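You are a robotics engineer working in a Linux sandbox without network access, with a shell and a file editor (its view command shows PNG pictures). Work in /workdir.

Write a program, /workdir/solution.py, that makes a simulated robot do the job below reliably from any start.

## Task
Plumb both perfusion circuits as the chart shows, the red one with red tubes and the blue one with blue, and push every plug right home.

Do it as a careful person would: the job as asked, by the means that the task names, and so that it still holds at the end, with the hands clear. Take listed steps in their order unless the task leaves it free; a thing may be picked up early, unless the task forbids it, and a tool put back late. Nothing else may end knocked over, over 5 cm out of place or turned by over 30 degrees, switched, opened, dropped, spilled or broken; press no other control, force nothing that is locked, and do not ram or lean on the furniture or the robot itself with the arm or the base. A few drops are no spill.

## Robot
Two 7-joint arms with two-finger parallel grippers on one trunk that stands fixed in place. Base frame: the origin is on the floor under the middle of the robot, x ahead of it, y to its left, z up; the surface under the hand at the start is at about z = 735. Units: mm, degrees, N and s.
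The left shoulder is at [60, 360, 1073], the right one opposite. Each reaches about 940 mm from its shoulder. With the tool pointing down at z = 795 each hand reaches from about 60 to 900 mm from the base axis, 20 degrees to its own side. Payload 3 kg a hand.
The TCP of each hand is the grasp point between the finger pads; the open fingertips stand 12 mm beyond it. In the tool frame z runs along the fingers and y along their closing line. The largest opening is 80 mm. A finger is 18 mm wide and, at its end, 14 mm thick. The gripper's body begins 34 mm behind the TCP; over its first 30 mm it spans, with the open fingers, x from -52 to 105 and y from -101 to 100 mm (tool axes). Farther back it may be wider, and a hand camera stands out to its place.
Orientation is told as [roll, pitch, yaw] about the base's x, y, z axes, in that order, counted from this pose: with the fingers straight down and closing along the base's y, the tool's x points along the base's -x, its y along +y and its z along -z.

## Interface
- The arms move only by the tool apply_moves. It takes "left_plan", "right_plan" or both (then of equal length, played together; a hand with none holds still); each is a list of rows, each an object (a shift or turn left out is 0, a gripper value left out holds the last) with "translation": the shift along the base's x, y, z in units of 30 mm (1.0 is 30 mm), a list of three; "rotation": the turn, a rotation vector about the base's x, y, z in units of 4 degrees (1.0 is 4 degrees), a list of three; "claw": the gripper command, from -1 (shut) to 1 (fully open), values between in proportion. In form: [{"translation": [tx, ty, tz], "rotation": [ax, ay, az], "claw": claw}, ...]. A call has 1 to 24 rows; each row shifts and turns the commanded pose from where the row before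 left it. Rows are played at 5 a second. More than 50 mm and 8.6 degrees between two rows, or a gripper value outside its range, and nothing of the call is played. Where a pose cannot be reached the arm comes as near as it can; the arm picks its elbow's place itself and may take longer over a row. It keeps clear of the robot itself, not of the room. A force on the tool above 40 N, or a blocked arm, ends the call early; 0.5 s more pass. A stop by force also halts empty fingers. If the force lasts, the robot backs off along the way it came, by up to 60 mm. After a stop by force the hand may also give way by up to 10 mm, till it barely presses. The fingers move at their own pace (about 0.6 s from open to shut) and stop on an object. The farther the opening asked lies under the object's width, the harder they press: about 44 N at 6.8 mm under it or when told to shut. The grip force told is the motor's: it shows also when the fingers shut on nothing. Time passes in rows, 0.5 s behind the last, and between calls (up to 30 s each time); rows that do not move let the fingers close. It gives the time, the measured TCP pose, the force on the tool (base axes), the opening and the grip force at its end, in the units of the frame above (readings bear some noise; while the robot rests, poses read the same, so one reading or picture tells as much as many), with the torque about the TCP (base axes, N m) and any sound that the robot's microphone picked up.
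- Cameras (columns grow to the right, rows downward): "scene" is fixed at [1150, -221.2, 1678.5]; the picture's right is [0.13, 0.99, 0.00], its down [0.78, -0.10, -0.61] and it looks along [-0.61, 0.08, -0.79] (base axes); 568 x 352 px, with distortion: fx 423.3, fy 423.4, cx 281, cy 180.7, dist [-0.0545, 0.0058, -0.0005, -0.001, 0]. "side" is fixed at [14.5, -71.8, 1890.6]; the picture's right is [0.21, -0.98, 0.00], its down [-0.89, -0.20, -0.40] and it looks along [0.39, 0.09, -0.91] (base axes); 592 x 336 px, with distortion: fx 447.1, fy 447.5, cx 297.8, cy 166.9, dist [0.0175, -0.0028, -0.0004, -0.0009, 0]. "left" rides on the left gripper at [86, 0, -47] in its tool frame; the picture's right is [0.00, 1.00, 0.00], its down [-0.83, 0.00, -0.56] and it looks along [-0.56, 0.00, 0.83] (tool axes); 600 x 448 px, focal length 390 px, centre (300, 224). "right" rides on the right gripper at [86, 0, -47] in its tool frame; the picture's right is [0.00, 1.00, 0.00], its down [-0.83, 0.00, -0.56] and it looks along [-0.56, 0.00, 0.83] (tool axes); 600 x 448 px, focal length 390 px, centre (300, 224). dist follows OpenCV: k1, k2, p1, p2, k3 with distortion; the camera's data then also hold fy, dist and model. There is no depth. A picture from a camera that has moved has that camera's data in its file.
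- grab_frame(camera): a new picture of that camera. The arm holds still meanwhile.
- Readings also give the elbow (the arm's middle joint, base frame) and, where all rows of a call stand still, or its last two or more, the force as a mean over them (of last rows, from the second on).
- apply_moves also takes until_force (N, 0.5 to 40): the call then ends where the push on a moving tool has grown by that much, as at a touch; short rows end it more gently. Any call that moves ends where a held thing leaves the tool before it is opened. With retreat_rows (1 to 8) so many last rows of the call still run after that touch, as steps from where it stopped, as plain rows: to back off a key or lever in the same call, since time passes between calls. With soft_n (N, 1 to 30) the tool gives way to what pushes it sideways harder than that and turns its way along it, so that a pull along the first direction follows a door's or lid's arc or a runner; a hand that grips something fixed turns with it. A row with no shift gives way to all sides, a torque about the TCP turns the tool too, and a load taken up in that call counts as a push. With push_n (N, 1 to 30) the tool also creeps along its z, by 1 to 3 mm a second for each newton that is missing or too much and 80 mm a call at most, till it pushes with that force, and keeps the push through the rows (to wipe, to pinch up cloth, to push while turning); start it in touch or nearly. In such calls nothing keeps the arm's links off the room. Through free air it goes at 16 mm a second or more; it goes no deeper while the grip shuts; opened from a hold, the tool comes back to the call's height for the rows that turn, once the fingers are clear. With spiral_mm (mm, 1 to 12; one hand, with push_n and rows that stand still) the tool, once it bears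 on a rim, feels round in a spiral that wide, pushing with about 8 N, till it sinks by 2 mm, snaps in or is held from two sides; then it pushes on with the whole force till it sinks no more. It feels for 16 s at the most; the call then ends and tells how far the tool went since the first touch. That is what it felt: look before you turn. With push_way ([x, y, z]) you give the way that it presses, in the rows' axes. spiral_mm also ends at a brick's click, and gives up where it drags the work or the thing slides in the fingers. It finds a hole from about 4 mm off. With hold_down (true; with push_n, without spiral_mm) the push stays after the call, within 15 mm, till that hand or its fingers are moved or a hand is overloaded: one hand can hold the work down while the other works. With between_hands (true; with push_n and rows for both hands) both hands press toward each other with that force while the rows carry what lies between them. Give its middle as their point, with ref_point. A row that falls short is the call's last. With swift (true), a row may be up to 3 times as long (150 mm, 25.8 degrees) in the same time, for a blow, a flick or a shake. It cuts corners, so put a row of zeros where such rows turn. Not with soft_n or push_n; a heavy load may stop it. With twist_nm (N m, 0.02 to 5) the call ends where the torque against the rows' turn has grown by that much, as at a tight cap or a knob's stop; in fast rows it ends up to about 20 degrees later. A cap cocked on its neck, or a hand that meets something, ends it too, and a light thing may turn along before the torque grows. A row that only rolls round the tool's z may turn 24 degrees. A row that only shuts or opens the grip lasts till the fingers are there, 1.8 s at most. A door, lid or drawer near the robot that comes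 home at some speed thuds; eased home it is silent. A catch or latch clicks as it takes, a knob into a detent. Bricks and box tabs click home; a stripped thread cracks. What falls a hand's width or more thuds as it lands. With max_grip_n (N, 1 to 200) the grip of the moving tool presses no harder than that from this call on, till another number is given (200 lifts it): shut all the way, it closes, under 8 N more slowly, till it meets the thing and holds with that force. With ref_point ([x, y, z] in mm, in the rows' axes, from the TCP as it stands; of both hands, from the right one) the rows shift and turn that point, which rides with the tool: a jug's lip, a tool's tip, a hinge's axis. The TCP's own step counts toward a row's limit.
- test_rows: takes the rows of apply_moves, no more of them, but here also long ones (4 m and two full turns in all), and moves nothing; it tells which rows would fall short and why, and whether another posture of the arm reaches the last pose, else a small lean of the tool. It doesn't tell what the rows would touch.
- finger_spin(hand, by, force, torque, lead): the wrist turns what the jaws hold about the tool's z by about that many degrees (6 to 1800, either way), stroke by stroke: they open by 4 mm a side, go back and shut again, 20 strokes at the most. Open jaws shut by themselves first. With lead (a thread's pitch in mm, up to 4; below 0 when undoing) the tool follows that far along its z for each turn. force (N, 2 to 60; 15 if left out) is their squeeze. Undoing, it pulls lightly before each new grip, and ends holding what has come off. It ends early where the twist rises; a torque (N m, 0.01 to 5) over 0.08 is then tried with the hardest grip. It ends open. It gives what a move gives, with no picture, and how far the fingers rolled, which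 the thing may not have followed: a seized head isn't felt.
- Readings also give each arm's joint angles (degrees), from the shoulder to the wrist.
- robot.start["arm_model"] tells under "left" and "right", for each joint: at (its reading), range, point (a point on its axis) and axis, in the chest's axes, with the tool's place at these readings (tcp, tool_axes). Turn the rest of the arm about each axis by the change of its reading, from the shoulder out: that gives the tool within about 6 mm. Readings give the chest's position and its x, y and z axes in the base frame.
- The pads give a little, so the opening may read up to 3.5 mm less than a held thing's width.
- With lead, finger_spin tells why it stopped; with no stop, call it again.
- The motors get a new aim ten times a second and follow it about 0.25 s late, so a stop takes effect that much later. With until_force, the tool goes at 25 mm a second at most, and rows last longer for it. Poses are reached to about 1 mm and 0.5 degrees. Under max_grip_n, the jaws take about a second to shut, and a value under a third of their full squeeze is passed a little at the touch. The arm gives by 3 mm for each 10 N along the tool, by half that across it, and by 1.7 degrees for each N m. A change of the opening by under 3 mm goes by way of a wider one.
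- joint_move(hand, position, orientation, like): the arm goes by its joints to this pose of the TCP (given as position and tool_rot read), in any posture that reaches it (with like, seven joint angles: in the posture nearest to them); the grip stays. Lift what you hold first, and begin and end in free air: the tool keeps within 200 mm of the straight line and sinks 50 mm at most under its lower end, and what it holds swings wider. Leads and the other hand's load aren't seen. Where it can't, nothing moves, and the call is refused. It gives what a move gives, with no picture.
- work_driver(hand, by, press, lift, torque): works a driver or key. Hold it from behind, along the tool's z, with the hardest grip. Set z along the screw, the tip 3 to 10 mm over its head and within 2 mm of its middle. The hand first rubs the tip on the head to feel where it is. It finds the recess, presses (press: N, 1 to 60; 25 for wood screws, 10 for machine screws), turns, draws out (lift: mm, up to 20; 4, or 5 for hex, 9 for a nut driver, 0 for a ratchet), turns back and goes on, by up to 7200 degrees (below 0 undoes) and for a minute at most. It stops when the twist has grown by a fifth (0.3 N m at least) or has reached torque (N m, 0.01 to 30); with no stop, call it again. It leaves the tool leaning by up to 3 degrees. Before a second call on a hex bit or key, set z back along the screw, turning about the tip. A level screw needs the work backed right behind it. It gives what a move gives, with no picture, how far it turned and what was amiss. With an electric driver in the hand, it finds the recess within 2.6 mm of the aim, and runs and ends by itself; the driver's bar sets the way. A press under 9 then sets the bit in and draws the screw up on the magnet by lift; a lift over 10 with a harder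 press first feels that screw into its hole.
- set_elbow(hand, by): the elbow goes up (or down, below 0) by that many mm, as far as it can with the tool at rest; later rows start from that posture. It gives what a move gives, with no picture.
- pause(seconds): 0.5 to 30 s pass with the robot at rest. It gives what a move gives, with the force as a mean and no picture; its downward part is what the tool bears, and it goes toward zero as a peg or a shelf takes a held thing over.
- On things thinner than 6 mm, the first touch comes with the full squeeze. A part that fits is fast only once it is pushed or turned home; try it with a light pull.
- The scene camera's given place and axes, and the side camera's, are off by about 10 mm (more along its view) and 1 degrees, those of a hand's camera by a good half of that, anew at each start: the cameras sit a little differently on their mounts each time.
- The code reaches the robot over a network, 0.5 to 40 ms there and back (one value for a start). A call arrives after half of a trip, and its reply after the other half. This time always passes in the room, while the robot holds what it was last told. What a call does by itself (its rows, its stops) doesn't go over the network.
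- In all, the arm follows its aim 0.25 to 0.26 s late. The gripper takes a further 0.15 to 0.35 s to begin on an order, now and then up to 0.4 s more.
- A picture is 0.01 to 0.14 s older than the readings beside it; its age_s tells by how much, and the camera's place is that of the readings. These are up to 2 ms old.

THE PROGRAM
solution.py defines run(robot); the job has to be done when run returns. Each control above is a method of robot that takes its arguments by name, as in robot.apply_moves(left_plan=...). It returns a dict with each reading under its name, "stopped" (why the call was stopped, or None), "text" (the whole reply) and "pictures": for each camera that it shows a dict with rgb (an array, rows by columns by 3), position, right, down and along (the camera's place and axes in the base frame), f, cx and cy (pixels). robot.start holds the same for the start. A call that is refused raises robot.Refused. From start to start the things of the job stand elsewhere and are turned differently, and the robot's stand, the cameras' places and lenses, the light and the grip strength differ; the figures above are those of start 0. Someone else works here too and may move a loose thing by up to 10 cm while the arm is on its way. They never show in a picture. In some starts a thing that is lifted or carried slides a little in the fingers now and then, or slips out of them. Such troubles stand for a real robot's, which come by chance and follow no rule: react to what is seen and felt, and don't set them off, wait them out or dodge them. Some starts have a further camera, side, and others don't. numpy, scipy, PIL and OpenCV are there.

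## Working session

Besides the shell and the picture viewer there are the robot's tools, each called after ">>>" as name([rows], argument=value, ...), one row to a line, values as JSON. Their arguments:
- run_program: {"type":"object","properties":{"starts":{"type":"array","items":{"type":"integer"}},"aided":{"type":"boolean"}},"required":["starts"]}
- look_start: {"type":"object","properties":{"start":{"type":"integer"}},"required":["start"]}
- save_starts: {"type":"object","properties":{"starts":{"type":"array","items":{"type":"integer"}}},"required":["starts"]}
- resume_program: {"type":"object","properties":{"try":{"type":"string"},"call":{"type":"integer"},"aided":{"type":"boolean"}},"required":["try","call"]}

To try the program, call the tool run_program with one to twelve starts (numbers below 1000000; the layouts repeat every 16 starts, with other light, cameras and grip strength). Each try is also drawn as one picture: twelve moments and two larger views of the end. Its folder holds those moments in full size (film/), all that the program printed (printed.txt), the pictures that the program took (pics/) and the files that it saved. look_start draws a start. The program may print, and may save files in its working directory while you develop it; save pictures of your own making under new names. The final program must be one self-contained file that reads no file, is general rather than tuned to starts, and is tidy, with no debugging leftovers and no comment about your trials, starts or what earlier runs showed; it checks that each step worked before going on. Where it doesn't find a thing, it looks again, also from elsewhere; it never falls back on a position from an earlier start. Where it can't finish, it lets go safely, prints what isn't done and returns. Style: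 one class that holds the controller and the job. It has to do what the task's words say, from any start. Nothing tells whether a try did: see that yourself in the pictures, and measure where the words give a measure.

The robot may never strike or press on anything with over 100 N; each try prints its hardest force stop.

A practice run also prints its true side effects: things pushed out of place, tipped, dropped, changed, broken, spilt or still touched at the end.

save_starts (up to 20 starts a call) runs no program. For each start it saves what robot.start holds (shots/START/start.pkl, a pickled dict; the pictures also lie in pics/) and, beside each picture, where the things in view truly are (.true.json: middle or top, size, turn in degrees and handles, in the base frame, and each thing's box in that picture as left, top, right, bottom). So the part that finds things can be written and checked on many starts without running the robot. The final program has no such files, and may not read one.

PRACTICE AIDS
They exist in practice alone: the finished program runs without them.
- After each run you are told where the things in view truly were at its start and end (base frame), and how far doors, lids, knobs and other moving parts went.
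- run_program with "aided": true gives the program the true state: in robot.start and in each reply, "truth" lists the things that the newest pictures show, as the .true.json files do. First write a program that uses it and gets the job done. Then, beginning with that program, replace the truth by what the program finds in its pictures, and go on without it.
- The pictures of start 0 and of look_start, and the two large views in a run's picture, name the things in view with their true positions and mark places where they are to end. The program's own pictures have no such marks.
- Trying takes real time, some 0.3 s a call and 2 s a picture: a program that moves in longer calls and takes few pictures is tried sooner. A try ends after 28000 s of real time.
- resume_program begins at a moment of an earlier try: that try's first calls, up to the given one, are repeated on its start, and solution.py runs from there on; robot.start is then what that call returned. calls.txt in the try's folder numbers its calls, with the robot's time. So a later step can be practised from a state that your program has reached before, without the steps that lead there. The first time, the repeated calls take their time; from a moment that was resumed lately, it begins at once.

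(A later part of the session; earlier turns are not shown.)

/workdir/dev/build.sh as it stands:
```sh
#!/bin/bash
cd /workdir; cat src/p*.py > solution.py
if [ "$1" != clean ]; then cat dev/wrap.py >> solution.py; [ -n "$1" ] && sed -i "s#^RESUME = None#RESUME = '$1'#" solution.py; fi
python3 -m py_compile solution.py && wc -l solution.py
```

```bash
cd /workdir && dev/build.sh clean && awk 'length>120' solution.py | wc -l && wc -l solution.py && sed -n 1,460p solution.py
```

```text
1323 solution.py
0
1323 solution.py
"""Plumbs the red and the blue perfusion circuit, each with the arm on its side.

Places on the rig are given as (u, v, z): u away from the robot, v from the rig's middle line
out to the circuit's own side, z above the plate's foot. Headings are in degrees: 0 points at
the robot, 90 outward and 180 at the chart. A plug is told by its tip and its axis, which points
the way it goes in. A pose is a pair of the TCP's place and the tool's axes.
"""
import re
import time
from collections import Counter
from contextlib import suppress
from itertools import compress, product, takewhile
from types import SimpleNamespace

import cv2
import numpy as np
from scipy.ndimage import map_coordinates, maximum_filter
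from scipy.optimize import least_squares
from scipy.spatial.transform import Rotation

UP = np.array([0.0, 0.0, 1.0])
TOOL_DOWN = np.diag([-1.0, 1.0, -1.0])
TABLE = 735.0
SIDE = {"left": 1, "right": -1}
OTHER = {"left": "right", "right": "left"}
COLOUR = {"left": "red", "right": "blue"}

PORTS = {
    "FEED": (109.5, 185, 88), "WASTE": (-20.7, 185, 88),
    "PUMP IN": (83.6, 89, 50), "PUMP OUT": (83.6, 41, 50),
    "TRAP IN": (-30.8, 30, 50.2), "TRAP OUT": (-30.8, 74, 50.2),
    "CHIP IN": (-115.8, 90, 42.2), "CHIP OUT": (-115.8, 146, 42.2),
}
LINKS = [("PUMP IN", "FEED"), ("PUMP OUT", "TRAP IN"), ("CHIP IN", "TRAP OUT"), ("CHIP OUT", "WASTE")]
# Ways to bring a tube's first plug in, best first: the stance, the heading along which the free end
# is laid down, the plug's tilt aloft, and how far the hand faces along that heading aloft (0 to 1).
# A stance is the heading from a port to the hand; at the pump it is the hand's roll about the plug.
LAYS = {
    "PUMP IN": [(15, 0, -35, 1), (10, 0, -35, 1), (15, 0, 0, 1)],
    "PUMP OUT": [(0, 7, -35, 1), (10, 7, -35, 1), (0, 10, 0, 1)],
    "CHIP IN": [(-60, 95, 45, 1), (-45, 95, 45, 1), (-60, 95, 0, 1), (-70, 90, 0, 0.5), (-45, 90, 45, 0.5)],
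    "CHIP OUT": [(-33, 95, 45, 1), (-22, 95, 45, 1), (-40, 95, 45, 1), (-10, 95, 45, 1), (-38, 100, 0, 1),
                 (-38, 118, 0, 0), (-42, 124, 0, 0)],
}
# Where the free end then comes to lie.
LANDINGS = {"PUMP IN": (-150, 85), "PUMP OUT": (-150, 50), "CHIP IN": (-70, 265), "CHIP OUT": (-60, 310)}
STANCES = {"FEED": (100, 80, 120, 60), "WASTE": (85, 70, 100, 120), "TRAP IN": (0, -12, -25, -40),
           "TRAP OUT": (0, -12, 15, 30, 45), **{port: [lay[0] for lay in lays] for port, lays in LAYS.items()}}
# Stops on the way down: distance from the goal, height above it, and the shares left of the tilt and the yaw.
UPRIGHT_DESCENT = ((100, 230, 1, 1), (100, 92, 1, 1), (65, 65, 0.6, 0.8), (32, 47, 0.3, 0.4), (0, 30, 0, 0))
LEVEL_DESCENT = ((135, 250, 1, 1), (135, 115, 1, 1), (70, 55, 0.4, 1), (28, 20, 0, 0.5), (22, 8, 0, 0))
TABLE_DESCENT = ((170, 280, 1, 1), (170, 170, 1, 1), (90, 90, 0.5, 1), (35, 25, 0, 1))
# Angles between a held plug and the fingers: those that suit the ports, and those that only serve to shift a tube.
SLANTS, STEEP_SLANTS = (45, 50, 40, 55, 62, 70), (80, 90, 100, 110)
# Ways to push a plug aside: the fingers' lean and the length of the stroke.
# Leaning fingers get in nearer to the rig but tend to wedge the plug, so their stroke is short.
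SWEEPS = ((-8, 110), (0, 110), (10, 35), (25, 22))
# Where a hand camera looks: a place on the rig, and the distance, heading and tilt from which it does.
RIG_OUTLOOKS = (
    [((-20, 60, 50), 330, 0, 25), ((10, 90, 50), 260, -30, 48), ((-10, 110, 50), 260, 90, 40),
     ((-10, 110, 50), 250, 160, 10)],
    [((60, 140, 60), 280, 90, 15), ((-60, 110, 50), 280, -60, 20), ((50, 70, 50), 300, 10, 45)],
    [((0, 100, 50), 380, 120, 25), ((0, 100, 50), 380, -20, 35), ((0, 100, 50), 320, 60, 30)],
)
INSPECTION_OUTLOOKS = [*RIG_OUTLOOKS[0], *RIG_OUTLOOKS[1], ((45, 185, 100), 260, 50, 50),
                       ((60, 185, 100), 260, 90, 55), ((-70, 110, 60), 280, 90, 55)]
TABLE_OUTLOOKS = [((-40, 320, 0), 400, 0, 14), ((0, 370, 0), 400, 45, 25), ((100, 340, 0), 400, 100, 15)]
SEARCH_AREAS = [(-110, 330), (130, 330), (0, 480), (-60, 130), (60, 130), (-100, 0)]
BEARINGS = [(90, 28), (-60, 22), (170, 15), (20, 25), (130, 30), (60, 10), (-20, 30), (-110, 25)]
BLOCKS = [(-155, 157, -222, 222, 10), (-140, -92, 73, 163, 21), (-128, -103, 81, 156, 42),
          (-50, -16, 15, 90, 50), (83.6, 148, 19, 112, 78)]
DRUMS = [(109.5, 185, 20, 88), (-20.7, 185, 20, 88), (109.5, 185, 25, 65), (-20.7, 185, 25, 65), (122, 65, 24, 89)]
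# Balls of 60 mm radius on the arm, each as a joint and an offset along its axis.
ARM_BULGES = ((2, -90), (3, -55), (3, 55), (4, -290), (4, -150), (5, -70), (5, 70))
CAMERA_AT = np.array([86.0, 0.0, -47.0])
CAMERA_ALONG = np.array([-0.56, 0.0, 0.83])
CAMERA_TILT = 34.0
FINGER_ROW = 375
ELBOW = (40, 167)
BODY_RADIUS, BODY_HALF, TIP_AHEAD = 6.7, 11.0, 19.0
NOZZLE, PLUG_LENGTH, TUBE_LENGTH = 8.0, 38.0, 220.0
OPENING, HOVER, CARRY_HEIGHT, NEAREST_ALOFT, ENOUGH_LEEWAY = 24.0, 12.0, 1080.0, 370.0, 10.0
# The widest gap that a plug which is home may seem to leave, in a level port and in an upright one.
LEVEL_GAP, UPRIGHT_GAP = 0.1, 1.2
COST_LIMITS, ATTEMPTS = (13, 22, 40), 10


class Plumber:
    """The controller of both arms and the plumbing job."""

    def __init__(self, robot):
        self.robot = robot
        self.reading = robot.start
        self.model = {hand: {name: np.array(value, float) for name, value in model.items()}
                      for hand, model in robot.start["arm_model"].items() if hand in SIDE}
        self.rng = np.random.default_rng(0)
        self.origin = np.array([550.0, 0.0, TABLE])
        self.turn = np.eye(3)
        self.size = 1.0
        self.mount = {hand: np.zeros(6) for hand in SIDE}
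        self.balance = {}
        self.probes = self.plug_probes()
        self.aim = {hand: self.pose(hand) for hand in SIDE}
        self.heard = []
        self.seated = set()
        self.proud = {}
        self.pushed_home = Counter()
        self.loose = {hand: [] for hand in SIDE}
        self.in_sight = []
        self.trail = []
        self.shunned = []
        self.grasps_tried = []
        self.lays_tried = Counter()
        self.port_offset = {key: np.zeros(3) for key in product(SIDE, PORTS)}

    @staticmethod
    def unit(v):
        return v / np.maximum(np.linalg.norm(v, axis=-1, keepdims=True), 1e-9)

    def place(self, hand, uvz):
        """Base coordinates of a place on the side of this hand's circuit."""
        return self.origin + (np.asarray(uvz, float) * [1, SIDE[hand], 1]) @ self.turn.T

    def local(self, hand, point):
        return (point - self.origin) @ self.turn * [1, SIDE[hand], 1]

    def heading(self, hand, degrees):
        a = np.radians(degrees)
        return self.turn @ [-np.cos(a), SIDE[hand] * np.sin(a), 0]

    def port(self, hand, name):
        """The middle of a port's mouth and the way into it."""
        way = self.turn[:, 0] if name.startswith("PUMP") else -UP
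        return self.place(hand, self.size * np.array(PORTS[name])) + self.port_offset[hand, name], way

    # ------------------------------------------------------------------ the arms' geometry

    @staticmethod
    def spin(axis, degrees):
        return Rotation.from_rotvec(np.radians(degrees) * axis).as_matrix()

    @staticmethod
    def tool_axes(axis, side, slant):
        """The tool that holds a plug of this axis at a slant to its fingers, with the camera on that side."""
        a = np.radians(slant)
        x, z = np.sin(a) * axis + np.cos(a) * side, np.cos(a) * axis - np.sin(a) * side
        return np.stack([x, np.cross(z, x), z], 1)

    @staticmethod
    def subdivide(poses, step=25.0, angle=6.0):
        """The path through these poses, without the first, in steps of at most that length and angle."""
        path = []
        for (p0, r0), (p1, r1) in zip(poses, poses[1:]):
            turn = Rotation.from_matrix(r1 @ r0.T).as_rotvec()
            count = int(max(np.linalg.norm(p1 - p0) / step, np.degrees(np.linalg.norm(turn)) / angle)) + 1
            shares = np.arange(1, count + 1)[:, None] / count
            path += zip(p0 + shares * (p1 - p0), Rotation.from_rotvec(shares * turn).as_matrix() @ r0)
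        return path

    @staticmethod
    def hand_shape(opening):
        """Balls (x, y, z, radius) that outline the fingers, the gripper, its camera and the wrist."""
        balls = [(x * (9 + (12 - z) / 25), side * (opening / 2 + y * (14 + (12 - z) / 4)), z, (12 - z) / 25)
                 for x, side, y, z in [*product((-1, 1), (-1, 1), (0, 1), (12, 7, 2, -10, -22, -34)),
                                       *product((-0.5, 0, 0.5), (-1, 1), (0, 1), [12]),
                                       *product((-1, 1), (-1, 1), (0.33, 0.67), [12])]]
        balls += [(side * x, y, z, 13) for side, y in product((-1, 1), range(-90, 91, 15))
                  for x, z in ((12, -45), (12, -68), (21, -100) if abs(y) < 50 else (12, -90))]
        balls += [(-44, y, z, 11) for y, z in product((-10, 10), (-58, -79))]
        balls += [(x, y, z, 5) for y, (x, z) in product((-15, 0, 15), ((97, -53), (113, -75), (93, -88), (77, -66)))]
        balls += [(60, 0, -88, 14), (0, 70, -132, 25)] + [(0, 0, z, 52) for z in (-150, -200, -250)]
        return np.array(balls)

    def outer_distance(self, points):
        """Signed distance to the chart, the wall on the right and the things on the next table to the left."""
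        u, v, z = np.moveaxis((points - self.origin) @ self.turn, -1, 0)
        chart = np.max([0.87 * (168 + 0.57 * z - u), np.abs(v) - 360, z - 275, 22 - z], axis=0)
        return np.min([chart, v + 650, np.maximum(655 - v, z - 200)], axis=0)

    def room_distance(self, points, aloft=False):
        """Signed distance to all that an arm must not touch; aloft, also to wherever tubes may be."""
        u, v, z = np.moveaxis((points - self.origin) @ self.turn, -1, 0)
        arm_feet = np.maximum(np.hypot(points[..., 0] - 60, np.abs(points[..., 1]) - 360) - 75, z - 400)
        distance = np.minimum(self.outer_distance(points), arm_feet)
        if aloft:
            arches = 175 if self.seated else 100
            return np.min([distance, z - 40, np.max([np.abs(u) - 170, np.abs(v) - 240, z - arches], axis=0)], axis=0)
        for key in self.seated:
            mouth, way = self.port(*key)
            spine = mouth + np.clip((points - mouth) @ way, -25, 0)[..., None] * way
            distance = np.minimum(distance, np.linalg.norm(points - spine, axis=-1) - BODY_RADIUS)
        return np.minimum(distance, self.rig_distance(points))

    def clearance(self, poses, opening, aloft=False):
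        """How far the hand stays from the room at each of these poses."""
        balls = self.hand_shape(opening)
        places, turns = map(np.array, zip(*poses))
        points = places[:, None] + balls[:, :3] @ turns.transpose(0, 2, 1)
        return (self.room_distance(points, aloft) - balls[:, 3]).min(1)

    def chain(self, hand, q):
        """For a batch of joint angles: the TCP, the tool's axes, and each joint's place and axis."""
        model, chest = self.model[hand], np.array(self.reading["chest position"])
        turn, shift, joints, axes = np.tile(np.eye(3), (len(q), 1, 1)), chest, [], []
        for point, axis, angle in zip(model["point"], self.unit(model["axis"]), (q - model["at"]).T):
            joints.append(turn @ point + shift)
            axes.append(turn @ axis)
            turn = turn @ Rotation.from_rotvec(np.radians(angle)[:, None] * axis).as_matrix()
            shift = joints[-1] - turn @ point
        return turn @ model["tcp"] + shift, turn @ model["tool_axes"].T, np.stack(joints, 1), np.stack(axes, 1)

    def converge(self, hand, q, pose, rounds, shy=0.0):
        """Steps joint angles toward a pose as the robot does; shy ones also shrink from their limits.

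        Gives the angles and their leeway in degrees, which is negative where the pose isn't reached.
        """
        low, high = self.model[hand]["range"].T
        for i in range(rounds):
            tcp, tool, joints, axes = self.chain(hand, q)
            skew = pose[1] @ tool.transpose(0, 2, 1)
            miss = np.c_[(pose[0] - tcp) / 300, Rotation.from_matrix(skew).as_rotvec()]
            jacobian = np.concatenate([np.cross(axes, tcp[:, None] - joints) / 300, axes], 2)
            gram = jacobian.transpose(0, 2, 1) @ jacobian + 1e-3 * np.eye(6)
            urge = np.radians(np.maximum(low + 35 - q, 0) ** 2 - np.maximum(q - high + 35, 0) ** 2) / 35
            urge = urge * shy * (i < rounds - 3)
            rest = np.linalg.solve(gram, (miss - (urge[:, None] @ jacobian)[:, 0])[..., None])
            step = np.degrees(urge + (jacobian @ rest)[..., 0])
            q = np.clip(q + step * 20 / np.maximum(np.abs(step).max(1, keepdims=True), 20), low, high)
        leeway = np.minimum(np.minimum(q - low, high - q).min(1), 150 * np.sqrt(np.linalg.eigvalsh(gram)[:, 0]))
        leeway = np.min([leeway, self.arm_clearance(joints, axes) / 2, 155 - np.abs(q[:, 4]),
                         2 * (q[:, 3] - ELBOW[0]), 2 * (ELBOW[1] - q[:, 3]),
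                         *(np.abs(q - refused).max(1) - 15 for refused in self.shunned)], axis=0)
        return q, np.where(np.linalg.norm(miss, axis=1) < 0.015, leeway, -1)

    def arm_clearance(self, joints, axes):
        """How far the forearm stays from the room, and the bulges of the links from what stands round the rig."""
        forearm = joints[:, 3:4] + np.linspace(0, 1, 4)[:, None] * (joints[:, 4:5] - joints[:, 3:4])
        bulges = np.stack([joints[:, joint] + offset * axes[:, joint] for joint, offset in ARM_BULGES], 1)
        return np.minimum(self.room_distance(forearm).min(1) - 75, self.outer_distance(bulges).min(1) - 60)

    def posture(self, hand, before, guided=(), after=()):
        """How the arm best follows a path, or None if it cannot.

        On the guided stretch the joints are told where to go; before and after it the robot moves them least.
        Gives the first joint angles, the guided poses each with its angles, and the least leeway on the way.
        """
        now = self.angles(hand)
        seeds = [0, 0, 0, 120, 0, 60, -45] + self.rng.normal(size=(48, 7)) * [55, 35, 55, 15, 55, 25, 90]
        seeds = np.clip(np.r_[[now] * 2, seeds], *self.model[hand]["range"].T)
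        q, leeway = self.converge(hand, seeds, before[0], 30, np.arange(len(seeds))[:, None] % 2)
        track = q[:, None]
        legs = (self.subdivide(before, 40, 10), self.subdivide([before[-1], *guided], 100, 22),
                self.subdivide([[*before, *guided][-1], *after], 40, 10))
        for pose, shy in [(pose, shy) for leg, shy in zip(legs, (0, 0.2, 0)) for pose in leg]:
            track, leeway = track[leeway > 0], leeway[leeway > 0]
            if not len(track):
                return None
            q, here = self.converge(hand, track[:, -1], pose, 7 if shy else 3, shy)
            jerk = np.abs(q - track[:, -1]).max(1)
            track, leeway = np.concatenate([track, q[:, None]], 1), np.min([leeway, here, 60 - jerk], axis=0)
        awkward = 0.03 * np.abs(track[:, 0, [2, 4]]).sum(1) + 0.02 * np.linalg.norm(track[:, 0] - now, axis=1)
        best = np.argmax(np.minimum(leeway, 18) + np.minimum(leeway, 6) - awkward - 100 * (leeway <= 0))
        if leeway[best] <= 0:
            return None
        return SimpleNamespace(q=track[best, 0], leeway=leeway[best],
                               waypoints=list(zip(track[best, 1 + len(legs[0]):], legs[1])))

    def reachable(self, hand, poses):
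        """As much of a path as the arm can follow from its present posture, but its first leg in any case."""
        q, steps = self.angles(hand)[None], self.subdivide([self.aim[hand]] + poses, 15)
        first_leg = len(self.subdivide([self.aim[hand], poses[0]], 15))
        for count, pose in enumerate(steps):
            q, (leeway,) = self.converge(hand, q, pose, 3)
            if leeway < 3 and count >= first_leg:
                return steps[:count]
        return steps

    # ------------------------------------------------------------------ moving

    def act(self, name, **arguments):
        """Calls the robot, keeps its readings and notes what its microphone heard."""
        reply = getattr(self.robot, name)(**arguments)
        if "time" in reply:
            self.reading = reply
        self.heard += re.findall(r"snap|pop", " ".join(re.findall(r"heard: (.*)", reply["text"])))
        return reply

    def pose(self, hand):
        turn = Rotation.from_euler("xyz", self.reading[hand + "_tool_rot"], degrees=True).as_matrix()
        return np.array(self.reading[hand + "_position"], float), turn @ TOOL_DOWN

    def angles(self, hand):
        return np.array(self.reading[hand + "_joint angles"], float)

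    def set_claw(self, hand, opening):
        self.act("apply_moves", **{hand + "_plan": [{"claw": opening / 40 - 1}]})
        return self.reading[hand + "_grip_width"]

    def follow(self, hand, poses, step=25.0, **options):
        """Moves the tool straight from pose to pose; gives how far short of the last one it ends."""
        path = [self.aim[hand]] + self.subdivide([self.aim[hand]] + poses, step)
        rows = [{"translation": ((p1 - p0) / 30).tolist(),
                 "rotation": (Rotation.from_matrix(r1 @ r0.T).as_rotvec(degrees=True) / 4).tolist()}
                for (p0, r0), (p1, r1) in zip(path, path[1:])] + [{}]
        stopped = any(self.act("apply_moves", **{hand + "_plan": rows[i:i + 24]}, **options)["stopped"]
                      for i in range(0, len(rows), 24))
        shortfall = np.linalg.norm(self.pose(hand)[0] - path[-1][0])
        self.aim[hand] = self.pose(hand) if stopped or shortfall > 6 else path[-1]
        return shortfall

    def move(self, hand, poses, slack=6.0):
        if self.follow(hand, poses, 18) > slack:
            raise RuntimeError("the hand did not get where it was sent")

    def route(self, hand, goal, first_try):
        """The postures through which the joints can swing to the goal clear of the room and the tubes, if any."""
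        now, (low, high) = self.angles(hand), self.model[hand]["range"].T
        other_hand = self.pose(OTHER[hand])[0]

        def sweep(vias):
            q = np.concatenate([np.linspace(now, vias, 12, False, axis=1), np.linspace(vias, goal, 13, axis=1)], 1)
            tcp, tool, joints, axes = self.chain(hand, q.reshape(-1, 7))
            box = np.c_[tcp - np.minimum(tcp[0], tcp[-1]) + [50, 200, 50], np.maximum(tcp[0], tcp[-1]) + 200 - tcp]
            gaps = np.min([self.clearance(zip(tcp, tool), 40, aloft=True), self.arm_clearance(joints, axes) - 12,
                           box.min(1), np.linalg.norm(tcp - other_hand, axis=1) - 280], axis=0)
            places = np.concatenate([q, tcp.reshape(len(q), -1, 3) / 3], 2)
            return gaps.reshape(len(q), -1), np.linalg.norm(np.diff(places, axis=1), axis=2)

        def score(vias):
            gaps, strides = sweep(vias)
            intrusion = np.maximum(12 - gaps, 0)
            cramp = np.maximum(12 - np.minimum(vias - low, high - vias), 0).sum(1)
            return -(strides * (1 + (intrusion[:, 1:] + intrusion[:, :-1]) / 4)).sum(1) - 100 * cramp

        via = (now + goal) / 2
        if first_try and sweep(via[None])[0].min() > 5:
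            return [goal]
        via = self.climb(score, via + self.rng.normal(size=7) * 25 * (not first_try), [30] * 7, 7 if first_try else 4)
        gaps = sweep(via[None])[0][0]
        return [via, goal] if gaps.min() > min(gaps[0], gaps[-1], 0) - 10 else []

    def joint_move(self, hand, q, pose):
        """Moves the joints straight to these angles at this pose; gives why the move was stopped, or None."""
        tool_rot = Rotation.from_matrix(pose[1] @ TOOL_DOWN).as_euler("xyz", degrees=True)
        stopped = self.act("joint_move", hand=hand, position=pose[0].tolist(), orientation=tool_rot.tolist(),
                           like=q.tolist())["stopped"]
        self.aim[hand] = self.pose(hand) if stopped else pose
        return stopped

    def swing(self, hand, goal, pose=None):
        """Moves the joints to these angles, in stages that keep the tool on its way; False if one is refused."""
        now = self.angles(hand)
        stages = np.linspace(now, goal, int(np.abs(goal - now)[:6].max() / 80) + 2)[1:]
        poses = list(zip(*self.chain(hand, stages)[:2]))
        for stage in zip(stages, poses[:-1] + [pose or poses[-1]]):
            origin = self.angles(hand), self.aim[hand]
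            try:
                stopped = self.joint_move(hand, *stage)
                if "blocked" in str(stopped):
                    self.joint_move(hand, *origin)
            except self.robot.Refused:
                return False
            self.trail.append(origin)
            if stopped:
                raise RuntimeError("the arm was stopped on its way")
        return True

    def travel(self, hand, pose, q):
        """Goes through free air to a pose in that posture; if there is no way, shuns the posture and gives False."""
        for attempt in range(4):
            route = self.route(hand, q, attempt == 0)
            if route and all(self.swing(hand, via) for via in route[:-1]) and self.swing(hand, q, pose):
                return True
        self.shunned.append(q)
        return False

    def go(self, hand, pose):
        """Goes through free air to a pose in whichever posture suits it; False if it is out of reach."""
        arms = takewhile(bool, (self.posture(hand, [pose]) for _ in range(3)))
        return any(self.travel(hand, pose, arm.q) for arm in arms)

    def holds(self, hand):
        return 2 < self.reading[hand + "_grip_width"] < 17

    def carry(self, hand, waypoints, slack=6.0):
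        """Takes the held plug through poses, each with the joint angles to have there or with None."""
        for q, pose in waypoints:
            if q is None or not self.swing(hand, q, pose):
                self.trail.append((None, self.aim[hand]))
                self.move(hand, [pose], slack)
            if not self.holds(hand):
                raise RuntimeError("the plug slipped out of the fingers")

    # ------------------------------------------------------------------ pictures

    def view(self, camera, picture):
        """A picture with its brightness and with how red and how blue each pixel is."""
        rgb = picture["rgb"].astype(np.float32) + 6
        if camera not in self.balance:
            grey = np.median((rgb / rgb.mean(2, keepdims=True))[rgb.min(2) > 60], axis=0)
            self.balance[camera] = (1 / grey).astype(np.float32)
        r, g, b = (rgb * self.balance[camera]).transpose(2, 0, 1)
        tint = {"red": np.clip((0.85 - np.maximum(g, b) / r) / 0.38, 0, 1),
                "blue": np.clip((0.85 - r / b) / 0.35, 0, 1) * (b > g)}
        return SimpleNamespace(
            camera=camera, value=rgb.max(2), tint=tint, coloured=np.maximum(*tint.values()),
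            eye=np.array(picture["position"], float),
            axes=np.stack([picture["right"], picture["down"], picture["along"]], 1),
            f=picture["f"], centre=np.array([picture["cx"], picture["cy"]]),
            k1=picture["dist"][0] if "dist" in picture else 0.0)

    def optics(self, view):
        """Where the camera truly was, and its axes."""
        mount = self.mount.get(view.camera, np.zeros(6))
        return view.eye + view.axes @ mount[:3], view.axes @ Rotation.from_rotvec(mount[3:]).as_matrix()

    def project(self, view, points):
        eye, axes = self.optics(view)
        q = (points - eye) @ axes
        xy = q[..., :2] / np.maximum(q[..., 2:], 1.0)
        if view.k1:
            xy = xy * (1 + view.k1 * np.minimum((xy ** 2).sum(-1, keepdims=True), 1))
        return xy * view.f + view.centre

    def sample(self, view, image, points):
        pixel = self.project(view, points)
        return map_coordinates(image, [pixel[..., 1], pixel[..., 0]], order=1)

    def in_frame(self, view, points, border=6):
        x, y = np.moveaxis(self.project(view, points), -1, 0)
        return (x > border) & (x < view.value.shape[1] - border) & (y > border) & (y < FINGER_ROW)

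    # ------------------------------------------------------------------ the rig

    def match_rig(self, views):
        """Places the rig roughly, by its coloured caps, pump heads, traps and chip holders."""
        marks = [(u + 12 * np.cos(a), v + 12 * np.sin(a), 87)
                 for u, v in ((109, 185), (-21, 185), (122, 65)) for a in np.arange(6) * np.pi / 3]
        marks += [(u, v, 50) for u in (-42, -22) for v in (22, 42, 62, 82)]
        marks += [(-134, v, 21) for v in (80, 100, 120, 140, 156)]

        def best(xs, ys, yaws, blur):
            grid = np.array(list(product(xs, ys, yaws)), float)
            turns = Rotation.from_rotvec(np.radians(grid[:, 2:]) * UP).as_matrix()
            score = 0
            for hand, view in product(SIDE, views):
                points = np.einsum("nij,mj->nmi", turns, np.array(marks) * [1, SIDE[hand], 1])
                points += np.c_[grid[:, :2], np.full(len(grid), TABLE)][:, None]
                tint = cv2.GaussianBlur(view.tint[COLOUR[hand]], (0, 0), blur * view.f / 500)
                score = score + self.sample(view, tint, points).mean(1)
            return grid[np.argmax(score)]

        x, y, yaw = best(range(350, 800, 15), range(-350, 351, 15), range(-30, 31, 6), 5)
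        x, y, yaw = best(x + np.arange(-15, 16, 3), y + np.arange(-15, 16, 3), yaw + np.arange(-6, 7), 2)
        self.origin = np.array([x, y, TABLE])
        self.turn = Rotation.from_rotvec(np.radians(yaw) * UP).as_matrix()

    def port_patch(self, view, key, reach):
        """The face round a port, seen square on: its points, brightness and likeness to a dark hole."""
        mouth, way = self.port(*key)
```

```bash
cd /workdir && sed -n 460,900p solution.py
```

```text
        mouth, way = self.port(*key)
        if not self.in_frame(view, mouth) or self.unit(mouth - self.optics(view)[0]) @ way < 0.4:
            return None
        steps = np.arange(-reach - 6, reach + 6.1, 0.5)
        across = self.turn[:, 1]
        points = mouth + steps[:, None, None] * across + steps[None, :, None] * np.cross(way, across)
        value = self.sample(view, view.value, points)
        smooth = cv2.GaussianBlur(value, (0, 0), 1.6)
        ring = np.min([np.roll(smooth, (round(9 * np.cos(a)), round(9 * np.sin(a))), (0, 1))
                       for a in np.arange(12) * np.pi / 6], axis=0)
        hole = np.clip(1 - (smooth + 10) / (ring + 10), 0, 1)
        return points, value, np.pad(hole[12:-12, 12:-12], 12)

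    def sight_ports(self, view, reach):
        """The pixels of the open ports that lie within reach (mm) of where they are expected."""
        patches = {key: self.port_patch(view, key, reach) for key in self.port_offset
                   if reach < 10 or not key[1].startswith("PUMP")}
        patches = {key: patch for key, patch in patches.items() if patch}
        if not patches:
            return []
        votes = sum(maximum_filter(np.minimum(hole, 0.4), 13) for _, _, hole in patches.values())
        rows, columns = np.indices(votes.shape)
        i, j = np.unravel_index(np.argmax(cv2.GaussianBlur(votes, (0, 0), 3)), votes.shape)
        agreed = np.hypot(rows - i, columns - j) < 14
        sightings = []
        for key, (points, value, hole) in patches.items():
            i, j = np.unravel_index(np.argmax(hole * agreed), hole.shape)
            if hole[i, j] < 0.2:
                continue
            for _ in range(3):
                disc = np.hypot(rows - i, columns - j) < 8
                low, high = value[disc].min(), np.percentile(value[disc], 75)
                weight = np.clip((high - value) / (high - low + 1) - 0.35, 0, 0.3) * disc + 1e-9
                i, j = np.average(rows, weights=weight), np.average(columns, weights=weight)
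            sightings.append((view, key, self.project(view, np.average(points.reshape(-1, 3), 0, weight.ravel()))))
        return sightings

    def adjust(self, sightings, port_slack):
        """Fits the rig's pose, the ports and both camera mounts; returns each sighting's miss in pixels."""
        keys = list(self.port_offset)
        groups = {}
        for view, key, pixel in sightings:
            groups.setdefault(id(view), (view, [], []))
            groups[id(view)][1].append(key)
            groups[id(view)][2].append(pixel)
        slack = np.r_[1e3, 1e3, 1, 1, 0.01, np.tile([8, 8, 15, 0.02, 0.02, 0.02], 2), [port_slack] * 3 * len(keys)]

        def misses(x):
            self.origin = x[:3] + TABLE * UP
            self.turn = Rotation.from_rotvec(x[3] * UP).as_matrix()
            self.size = 1 + x[4]
            self.mount = dict(zip(SIDE, x[5:17].reshape(2, 6)))
            self.port_offset = dict(zip(keys, x[17:].reshape(-1, 3)))
            mouths = {key: self.port(*key)[0] for key in keys}
            return np.concatenate([self.project(view, np.array([mouths[key] for key in seen])) - pixels
                                   for view, seen, pixels in groups.values()])

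        start = np.r_[self.origin - TABLE * UP, Rotation.from_matrix(self.turn).as_rotvec()[2], self.size - 1,
                      np.ravel(list(self.mount.values())), np.zeros(3 * len(keys))]
        fit = least_squares(lambda x: np.r_[misses(x).ravel() / 0.3, x / slack], start,
                            loss="soft_l1", x_scale=np.minimum(slack, 5), max_nfev=25)
        return np.linalg.norm(misses(fit.x), axis=1)

    def calibrate(self, views):
        """Measures the ports and the camera mounts; True if every port was seen and all agrees."""
        for reach, port_slack in ((28, 0.05), (7, 0.05), (3, 0.15)):
            sightings = [s for view in views for s in self.sight_ports(view, reach)]
            if len(sightings) < 20:
                return False
            good = [s for s, miss in zip(sightings, self.adjust(sightings, port_slack)) if miss < 1]
        return (len(good) > 0.7 * len(sightings) and {key for _, key, _ in good} == set(self.port_offset)
                and all(sum(view.camera == hand for view, _, _ in good) >= 14 for hand in SIDE))

    # ------------------------------------------------------------------ plugs in pictures

    @staticmethod
    def plug_probes():
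        """Pairs of points just inside and outside the coloured outline of a plug.

        Each row: along the axis, across it, round an end's rim as seen from behind and from ahead,
        a step toward the tip in the picture, and a weight that is positive where colour is due.
        """
        probes = []
        for step, inside in product((0.7, 2.2), (1, -1)):
            for side in (1, -1):
                probes += [(t, side * (BODY_RADIUS - inside * step), 0, 0, 0, inside) for t in (-9, -5, 0, 5, 9)]
                probes.append((BODY_HALF, side * 4.4, 4.8, 4.0, -inside * step, 1.5 * inside))
                probes.append((-BODY_HALF, side * 4.8, -1.0, -4.4, inside * step, inside))
                probes.append((-23, side * (2.0 - inside * step), 0, 0, 0, inside))
            probes.append((BODY_HALF, 0, 6.5, -2.0, -inside * step, 1.5 * inside))
            probes.append((-BODY_HALF, 0, 3.5, -6.5, inside * step, 3 * inside))
            probes.append((-19, 0, 2.0, -2.5, -inside * step, 3 * inside))
        return np.array(probes)

    def plug_likeness(self, view, colour, centres, axes, probes=slice(None)):
        """How well plugs with these body centres and axes match the picture, from -1 to 1."""
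        along, across, rim_behind, rim_ahead, step, weight = self.probes[probes].T[:, :, None]
        ray = self.unit(centres - self.optics(view)[0])
        side = self.unit(np.cross(ray, axes))
        from_behind = (ray * axes).sum(1)[:, None, None] > 0
        rim = np.where(from_behind, rim_behind, -rim_ahead)
        points = (centres[:, None] + along * axes[:, None] + across * side[:, None]
                  + rim * np.cross(side, axes)[:, None] + step * np.cross(side, ray)[:, None])
        tint = self.sample(view, view.tint[colour], points)
        return (2 * tint - 1) @ weight[:, 0] / np.abs(weight).sum()

    def climb(self, score, start, spread, rounds=10):
        """Maximises a batched score by sampling ever closer round the best guesses."""
        mean, scatter = np.array(start, float), np.diag(spread)
        for _ in range(rounds):
            tries = mean + self.rng.normal(size=(160, len(scatter))) @ scatter
            tries[0] = mean
            best = tries[np.argsort(score(tries))[-20:]]
            scatter = (best - mean) / np.sqrt(len(best))
            mean = best.mean(0)
        return mean

    def fit_plug(self, views, colour, centre, axis=None):
        """The plug that best fits the pictures near this guess, or None if under two of them show the place."""
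        views = [view for view in views if self.in_frame(view, centre, 18)]
        if len(views) < 2:
            return None

        def score(x):
            centres, axes = x[:, :3], self.unit(x[:, 3:])
            spine = centres[:, None] + np.array([[-7], [7], [TIP_AHEAD]]) * axes[:, None]
            sunk = np.maximum([6.3, 6.3, 1] - self.rig_distance(spine), 0).max(1)
            return np.mean([self.plug_likeness(view, colour, centres, axes) for view in views], 0) - 0.08 * sunk

        if axis is None:
            axes = self.unit(self.rng.normal(size=(1500, 3)) * [1, 1, 0.5] - 0.2 * UP)
            tries = np.c_[centre + axes * self.rng.normal(0, 2.5, (len(axes), 1)), axes]
            tries = tries[np.argsort(-score(tries))]
            starts = [tries[0], tries[np.argmax(tries[:, 3:] @ tries[0, 3:] < 0.3)]]
        else:
            starts = [np.r_[centre, axis]]
        found = np.array([self.climb(score, x, [2, 2, 2, 0.2, 0.2, 0.3], 6) for x in starts])
        x = found[np.argmax(score(found))]
        x = self.climb(score, np.r_[x[:3], self.unit(x[3:])], [0.7, 0.7, 1, 0.08, 0.08, 0.15], 8)
        centre, axis = x[:3], self.unit(x[3:])
        fits = [self.plug_likeness(view, colour, centre[None], axis[None])[0] for view in views]
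        return SimpleNamespace(centre=centre, axis=axis, tip=centre + TIP_AHEAD * axis,
                               fit=sorted(fits)[-2], last_fit=fits[-1])

    def fit_seated(self, views, hand, port):
        """The plug in this port, with its gap to the mouth and how far its back is off; None if it does not show.

        It is told by its back and pale collar alone, as the parts behind it may be of its own colour,
        and by the better pictures alone, as tubes may hide it in some.
        """
        mouth, way = self.port(hand, port)
        home = mouth - 2 * BODY_HALF * way
        views = [view for view in views if self.in_frame(view, home, 18)]
        along, across, *_, weight = self.probes.T
        probes = (along < -8) & ((weight > 0) | (across == 0))

        def plugs(backs):
            axes = self.unit(mouth + NOZZLE / 2 * way - backs)
            return backs + BODY_HALF * axes, axes

        def score(backs):
            fits = [self.plug_likeness(view, COLOUR[hand], *plugs(backs), probes) for view in views]
            return np.sort(fits, axis=0)[len(views) // 3:].mean(0)

        if len(views) < 2:
            return None
        back = self.climb(score, home, [2.5] * 3)
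        centre, axis = plugs(back)
        plug = SimpleNamespace(centre=centre, axis=axis, gap=(home - back) @ way, error=np.linalg.norm(back - home))
        return plug if score(back[None])[0] > 0.45 and plug.gap > -3 and plug.error < NOZZLE + 2 else None

    def find_plugs(self, views, colour):
        """All plugs of this colour that show in at least two of the pictures."""
        thickness = []
        for view in views:
            mask = cv2.morphologyEx((view.tint[colour] > 0.5).astype(np.uint8), cv2.MORPH_CLOSE, np.ones((2, 2)))
            thickness.append(cv2.GaussianBlur(cv2.distanceTransform(mask, cv2.DIST_L2, 5), (0, 0), 1.5))

        def bodylike(view, depth_map, points):
            radius = self.sample(view, depth_map, points) * ((points - view.eye) @ view.axes[:, 2]) / view.f
            return np.clip(1 - np.abs(radius - 6.3) / 4.5, 0, 1)

        seeds = []
        heights = TABLE + np.arange(3, 110, 1.5)
        for view, depth_map in zip(views, thickness):
            eye, axes = self.optics(view)
            peaks = (depth_map >= maximum_filter(depth_map, 9)) & (depth_map > 2.5)
            for y, x in np.argwhere(peaks[:FINGER_ROW]):
                ray = axes @ np.r_[([x, y] - view.centre) / view.f, 1]
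                if ray[2] > -0.2:
                    continue
                points = eye + ((heights - eye[2]) / ray[2])[:, None] * ray
                likeness = np.sort([bodylike(*pair, points) for pair in zip(views, thickness)], axis=0)
                merit = likeness.sum(0) * (likeness[-2] > 0.45) * (self.rig_distance(points) > 3.5)
                tops = (merit > 0) & (merit >= maximum_filter(merit, 13))
                seeds += zip(merit[tops], points[tops])
        plugs, tried = [], []
        for _, point in sorted(seeds, key=lambda seed: -seed[0]):
            if len(tried) >= 60 or any(np.linalg.norm(point - other) < 6 for other in tried):
                continue
            tried.append(point)
            plug = self.fit_plug(views, colour, point)
            if plug and plug.fit > 0.42 and self.rig_distance(plug.centre) > 3.5:
                plugs.append(plug)
                tried.append(plug.centre)
        plugs.sort(key=lambda plug: -plug.fit)
        return [plug for i, plug in enumerate(plugs)
                if all(np.linalg.norm(plug.centre - other.centre) > 11 for other in plugs[:i])]

    def tube_course(self, views, ridges, plug):
        """Points along a loose plug and on along its tube, as far as the pictures show it."""
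        points, way = [plug.tip - t * plug.axis for t in np.linspace(0, PLUG_LENGTH, 7)], -plug.axis
        bends = np.array(list(product(np.linspace(-0.25, 0.25, 25), np.linspace(-0.15, 0.15, 15))))
        for _ in range(int(TUBE_LENGTH / 6) - 3):
            ways = self.unit(self.unit(way * [1, 1, 0]) + bends @ [self.unit(np.cross(way, UP)), UP])
            ahead = points[-1] + ways[:, None] * np.arange(4, 33, 2)[:, None]
            seen = np.mean([self.sample(view, ridge, ahead) for view, ridge in zip(views, ridges)], (0, 2))
            if seen.max() < 0.2:
                break
            way = ways[np.argmax(seen - (bends ** 2).sum(1) - (ahead[:, -1, 2] < self.origin[2] - 2))]
            points.append(points[-1] + 6 * way)
        return np.array(points)

    def mark_covered(self, views, colour, plugs):
        """Notes for each of these loose plugs whether another tube lies across its own, traced from both ends."""
        ridges = [cv2.GaussianBlur(tint, (0, 0), 1) - 0.7 * cv2.GaussianBlur(tint, (0, 0), 4)
                  for tint in (view.tint[colour] for view in views)]
        courses = [self.tube_course(views, ridges, plug) for plug in plugs]

        def rises(lower, upper):
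            offsets = upper - lower[:, None]
            nearest = offsets[np.arange(len(lower)), np.linalg.norm(offsets[..., :2], axis=2).argmin(1)]
            return nearest[np.linalg.norm(nearest[:, :2], axis=1) < 6, 2]

        for plug, course in zip(plugs, courses):
            same = [other is course or len(rises(course, other)) > 22 for other in courses]
            tube = np.concatenate(list(compress(courses, same)))
            contacts = [rises(tube, other) for other, own in zip(courses, same) if not own]
            plug.covered = any(len(contact) and contact.mean() > 0.7 for contact in contacts)

    def rig_distance(self, points):
        """Signed distance to the table, the rig's plate and the parts on it."""
        u, v, z = np.moveaxis((points - self.origin) @ self.turn, -1, 0)
        v = np.abs(v)

        def solid(outside, top):
            above = z - top
            return np.hypot(np.maximum(outside, 0), np.maximum(above, 0)) + np.minimum(np.maximum(outside, above), 0)

        distance = z
        for u0, u1, v0, v1, top in BLOCKS:
            distance = np.minimum(distance, solid(np.max([u0 - u, u - u1, v0 - v, v - v1], axis=0), top))
        for u0, v0, radius, top in DRUMS:
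            distance = np.minimum(distance, solid(np.hypot(u - u0, v - v0) - radius, top))
        return distance

    # ------------------------------------------------------------------ planning

    def grasps(self, plugs, views, slants):
        """The poses in which the fingers can close on a plug's body without touching the room, with their costs.

        The hand may be rolled about the plug, or askew to it so that the fingers turn it as they close.
        """
        twists = [(0, 0)] + [(sign * roll, sign * skew) for sign in (1, -1)
                             for roll, skew in ((12, 0), (30, 0), (55, 0), (85, 0), (0, 15), (0, 30))]
        options = []
        for plug, slant, (roll, skew) in product(plugs, slants, twists):
            grasp = self.grasp(plug, self.spin(plug.axis, roll) @ (UP - 0.1 * self.turn[:, 0]), slant, skew)
            if grasp:
                grasp.cost += abs(slant - 46) / 5 + abs(roll) / 10 + abs(skew) / 2
                grasp.cost += self.crowding(grasp, views) + self.staleness(grasp.pose)
                options.append(grasp)
        return options

    def crowding(self, grasp, views):
        """The cost of the tubes and the other plugs that lie where the fingers are to go."""
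        place, turn = grasp.pose
        beside = np.array([grasp.plug.centre + t * grasp.axis + sign * (y + abs(grasp.skew) / 5) * turn[:, 1]
                           for t, y, sign in product(range(-15, 4, 3), range(10, 27, 2), (1, -1))])
        clutter = np.median([self.sample(view, view.coloured, beside) for view in views], 0).mean()
        fingers = place + self.hand_shape(grasp.opening)[:, :3] @ turn.T
        gaps = [np.linalg.norm(fingers - other.centre - t * other.axis, axis=1).min() - BODY_RADIUS
                for other in self.in_sight if other is not grasp.plug for t in (-7, 0, 7)]
        return 100 * clutter + 4 * (1 - min([1, *gaps]))

    def staleness(self, pose):
        """The cost of coming to a pose at or near those which were tried since the last plug went in."""
        return sum(3 + 3 * (np.abs(turn - pose[1]).max() < 0.12) for place, turn in self.grasps_tried
                   if np.linalg.norm(place - pose[0]) < 25)

    def grasp(self, plug, side, slant, skew):
        """The deepest free grasp of a plug with the camera on that side of it, or None."""
        side = self.unit(side - plug.axis * (side @ plug.axis))
        axis = self.spin(side, skew) @ plug.axis
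        turn, tip = self.tool_axes(axis, side, slant), plug.centre + TIP_AHEAD * axis
        sin, cos = np.sin(np.radians(slant)), np.cos(np.radians(slant))
        bites = np.arange(9, 3, -0.5)
        places = tip - (NOZZLE + 3.7 + 9 * sin + 12 * cos) * axis + (9 * abs(cos) + 12 * sin - bites)[:, None] * side
        poses, opening = [(place, turn) for place in places], OPENING + abs(skew) / 2.5
        free = np.minimum(self.clearance(poses, opening), self.clearance(poses, 12)) > 0.7
        if not free.any():
            return None
        return SimpleNamespace(plug=plug, tip=tip, axis=axis, side=side, slant=slant, skew=skew, opening=opening,
                               pose=poses[np.argmax(free)], cost=2 * max(5 - bites[np.argmax(free)], 0))

    @staticmethod
    def grip_at(grasp, pose):
        """Where the plug lies in the tool once the fingers have closed in this pose and centred it."""
        axis, squeezed_ahead = grasp.axis @ pose[1], 0.17 * abs(grasp.skew)
        return SimpleNamespace(tip=(grasp.tip - pose[0]) @ pose[1] * [1, 0, 1] + squeezed_ahead * axis,
                               slant=np.degrees(np.arctan2(axis[0], axis[2])))

    def holding(self, grip, tip, axis, side):
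        """The pose that brings the held plug to this place and axis."""
        turn = self.tool_axes(axis, side, grip.slant)
        return tip - turn @ grip.tip, turn

    def stance(self, hand, port, degrees):
        """A port's mouth, the way into it and the side of it on which the camera is to be."""
        mouth, way = self.port(hand, port)
        if port.startswith("PUMP"):
            return mouth, way, self.spin(way, SIDE[hand] * degrees) @ UP
        return mouth, way, self.heading(hand, degrees)

    def exit_path(self, hand, pose, righting=35):
        """From a pose at a plug back along the fingers, then up into free air, more upright and off the shoulder."""
        place, turn = pose
        back = place - 55 * turn[:, 2]
        reach = (back - self.model[hand]["point"][0]) * [1, 1, 0]
        foot = back + max(NEAREST_ALOFT - np.linalg.norm(reach), 0) * self.unit(reach)
        upright = self.spin(np.cross(turn[:, 2], -UP), righting) @ turn
        poses = [(foot + height * UP, upright) for height in range(45, 260, 15)]
        free = self.clearance(poses, OPENING, aloft=True)
        return [(back, turn), (back + 25 * UP, turn), poses[np.argmax(free > min(15, free.max() - 5))]]

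    def lifting(self, grasp, pitch):
        """Peels a tube off the table, tipping the plug up so that whatever lies across the tube slides off."""
        place, turn = grasp.pose
        ahead = self.unit(grasp.plug.axis * [1, 1, 0])
        top = CARRY_HEIGHT - place[2]
        return [(place + share * top * UP - back * ahead, self.spin(np.cross(ahead, UP), tip * pitch) @ turn)
                for share, back, tip in ((0.12, 5, 0.1), (0.45, 55, 0.7), (0.8, 120, 1), (1, 130, 1))]

    def lowering(self, hand, stance, grip, lay, stops=None):
        """Brings a tube's first plug down before its goal, so that the free end comes to lie on the lay's heading.

        The tube trails behind the hand, which turns to its stance only once the table holds the free end.
        """
        (mouth, way, side), (_, tail, tilt, facing_tail) = stance, lay
        facing, usual_stops = (side, UPRIGHT_DESCENT) if way[2] < -0.5 else (way, LEVEL_DESCENT)
        out = self.heading(hand, tail)
        yaw = facing_tail * np.angle(complex(*-out[:2]) / complex(*facing[:2]), deg=True)
        poses = []
        for away, height, tilt_share, yaw_share in stops or usual_stops:
            lean = self.spin(UP, yaw_share * yaw) @ self.spin(np.cross(facing, UP), tilt_share * tilt)
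            poses.append(self.holding(grip, mouth + away * out + height * UP, lean @ way, lean @ side))
        return poses + [self.holding(grip, mouth - HOVER * way, way, side)]

    def arches(self, hand, anchor, stance, grip, start):
        """Ever higher paths that swing a tube's second plug round the seated end to its port, with the tube slack."""
        mouth, way, side = stance
        root, end = self.tube_root(hand, anchor), self.holding(grip, mouth - 30 * way, way, side)
        collar = grip.tip - PLUG_LENGTH * np.array([np.sin(np.radians(grip.slant)), 0, np.cos(np.radians(grip.slant))])
        first, last = (place + turn @ collar - root for place, turn in (start, end))
        flat_first, flat_last = complex(*first[:2]), complex(*last[:2])
        yaw = np.angle(complex(*end[1][:2, 1]) / complex(*start[1][:2, 1]), deg=True)
        pitch = Rotation.from_matrix(self.spin(UP, -yaw) @ end[1] @ start[1].T).as_rotvec(degrees=True)
        share = np.linspace(0, 1, 13)[1:]
        left, turned = (1 - share) ** 2, share ** 2 * (3 - 2 * share)
        radius = abs(flat_last) + left * (abs(flat_first) - abs(flat_last))
        flat = radius * np.exp(1j * (np.angle(flat_first) + turned * np.angle(flat_last / flat_first)))
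        turns = [self.spin(UP, part * yaw) @ self.spin(pitch, part) @ start[1] for part in turned]
        for rise in (35, 55, 80):
            height = last[2] + left * (first[2] - last[2]) + rise * np.sin(np.pi * share ** 0.7)
            if np.hypot(radius, height).max() < max(TUBE_LENGTH - 15, np.linalg.norm(first)):
                collars = root + np.c_[flat.real, flat.imag, height]
                poses = [(at - turn @ collar, turn) for at, turn in zip(collars, turns)]
                yield poses + [self.holding(grip, mouth - HOVER * way, way, side)]

    def tube_root(self, hand, port):
        """Where the tube leaves the plug that is seated in this port."""
        mouth, way = self.port(hand, port)
        return mouth - (PLUG_LENGTH - NOZZLE) * way

    def carrying(self, hand, stance, grip, paths):
        """The first of these paths to a port that is free, with the way in and out again; else None."""
        mouth, way, side = stance
        home = self.holding(grip, mouth + NOZZLE * way, way, side)
        leaving = [home] + self.exit_path(hand, home)[:2]
        if self.clearance([home] + self.subdivide(leaving, 10), OPENING).min() < 1:
            return None
        for path in paths:
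            steps = self.subdivide(path, 15)
            tips = np.array([place + turn @ grip.tip for place, turn in steps])
            if self.clearance(steps, 12).min() > 3 and self.room_distance(tips).min() > 6:
                return SimpleNamespace(stance=stance, path=path, leaving=leaving)
        return None

    @staticmethod
    def choose(options, assess):
        """Assesses (cost, option) pairs, cheapest first; gives the plan with the best leeway for its cost, or None."""
        best = None
        for cost, option in sorted(options, key=lambda pair: pair[0])[:150]:
            if best and best.merit > ENOUGH_LEEWAY - cost - 2:
                break
            plan = assess(*option)
            if plan and plan.leeway > 1.5:
                plan.merit = min(plan.leeway, ENOUGH_LEEWAY) - cost
                best = plan if best is None or plan.merit > best.merit else best
        return best

    def taking(self, hand, grasp, onward, guided=(), after=(), righting=35):
        """The plan to come down to a grasp and go on along a path, or None if the way down is not free."""
        approach = self.exit_path(hand, grasp.pose, righting)[::-1] + [grasp.pose]
        if self.clearance(self.subdivide(approach, 15), grasp.opening).min() < 0.5:
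            return None
        arm = self.posture(hand, approach + onward, guided, after)
        return arm and SimpleNamespace(**vars(arm), grasp=grasp, approach=approach)

    def plan_lift(self, hand, grasps):
        """The best of these grasps for lifting a loose tube, or None; tubes near the rig go first."""
        def assess(grasp, pitch):
            lift = self.lifting(grasp, pitch)
            free = self.clearance(self.subdivide([grasp.pose] + lift, 15), 12).min() > 1
            plan = self.taking(hand, grasp, lift) if free else None
            return plan and SimpleNamespace(**vars(plan), pitch=pitch)

        return self.choose([(grasp.cost + (45 - pitch) / 10 + self.local(hand, grasp.tip)[1] / 50, (grasp, pitch))
                            for grasp, pitch in product(grasps, (45, 25, 0))], assess)

    def sweeping(self, hand, plug, along, lean, length, camera_side):
        """Where shut fingers start to push a plug outward, square to that line, and their stroke; or None."""
        out = self.unit(np.cross(along, UP))
        out *= np.sign(out @ self.heading(hand, 90))
        turn, ahead = self.tool_axes(-UP, camera_side * out, camera_side * lean), plug.axis * [1, 1, 0]
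        beside = plug.centre - 18 * camera_side * turn[:, 0] - 4 * ahead
        poses = [(beside - back * turn[:, 2], turn) for back in range(4, 11 + lean // 5)]
        free = self.clearance(poses, 0) > 1.8
        start, stroke = poses[np.argmax(free)], length * (out - 0.2 * ahead)
        path = self.subdivide([start, (start[0] + stroke, turn)], 15)
        if not free.any() or self.clearance(path, 0).min() < 1:
```

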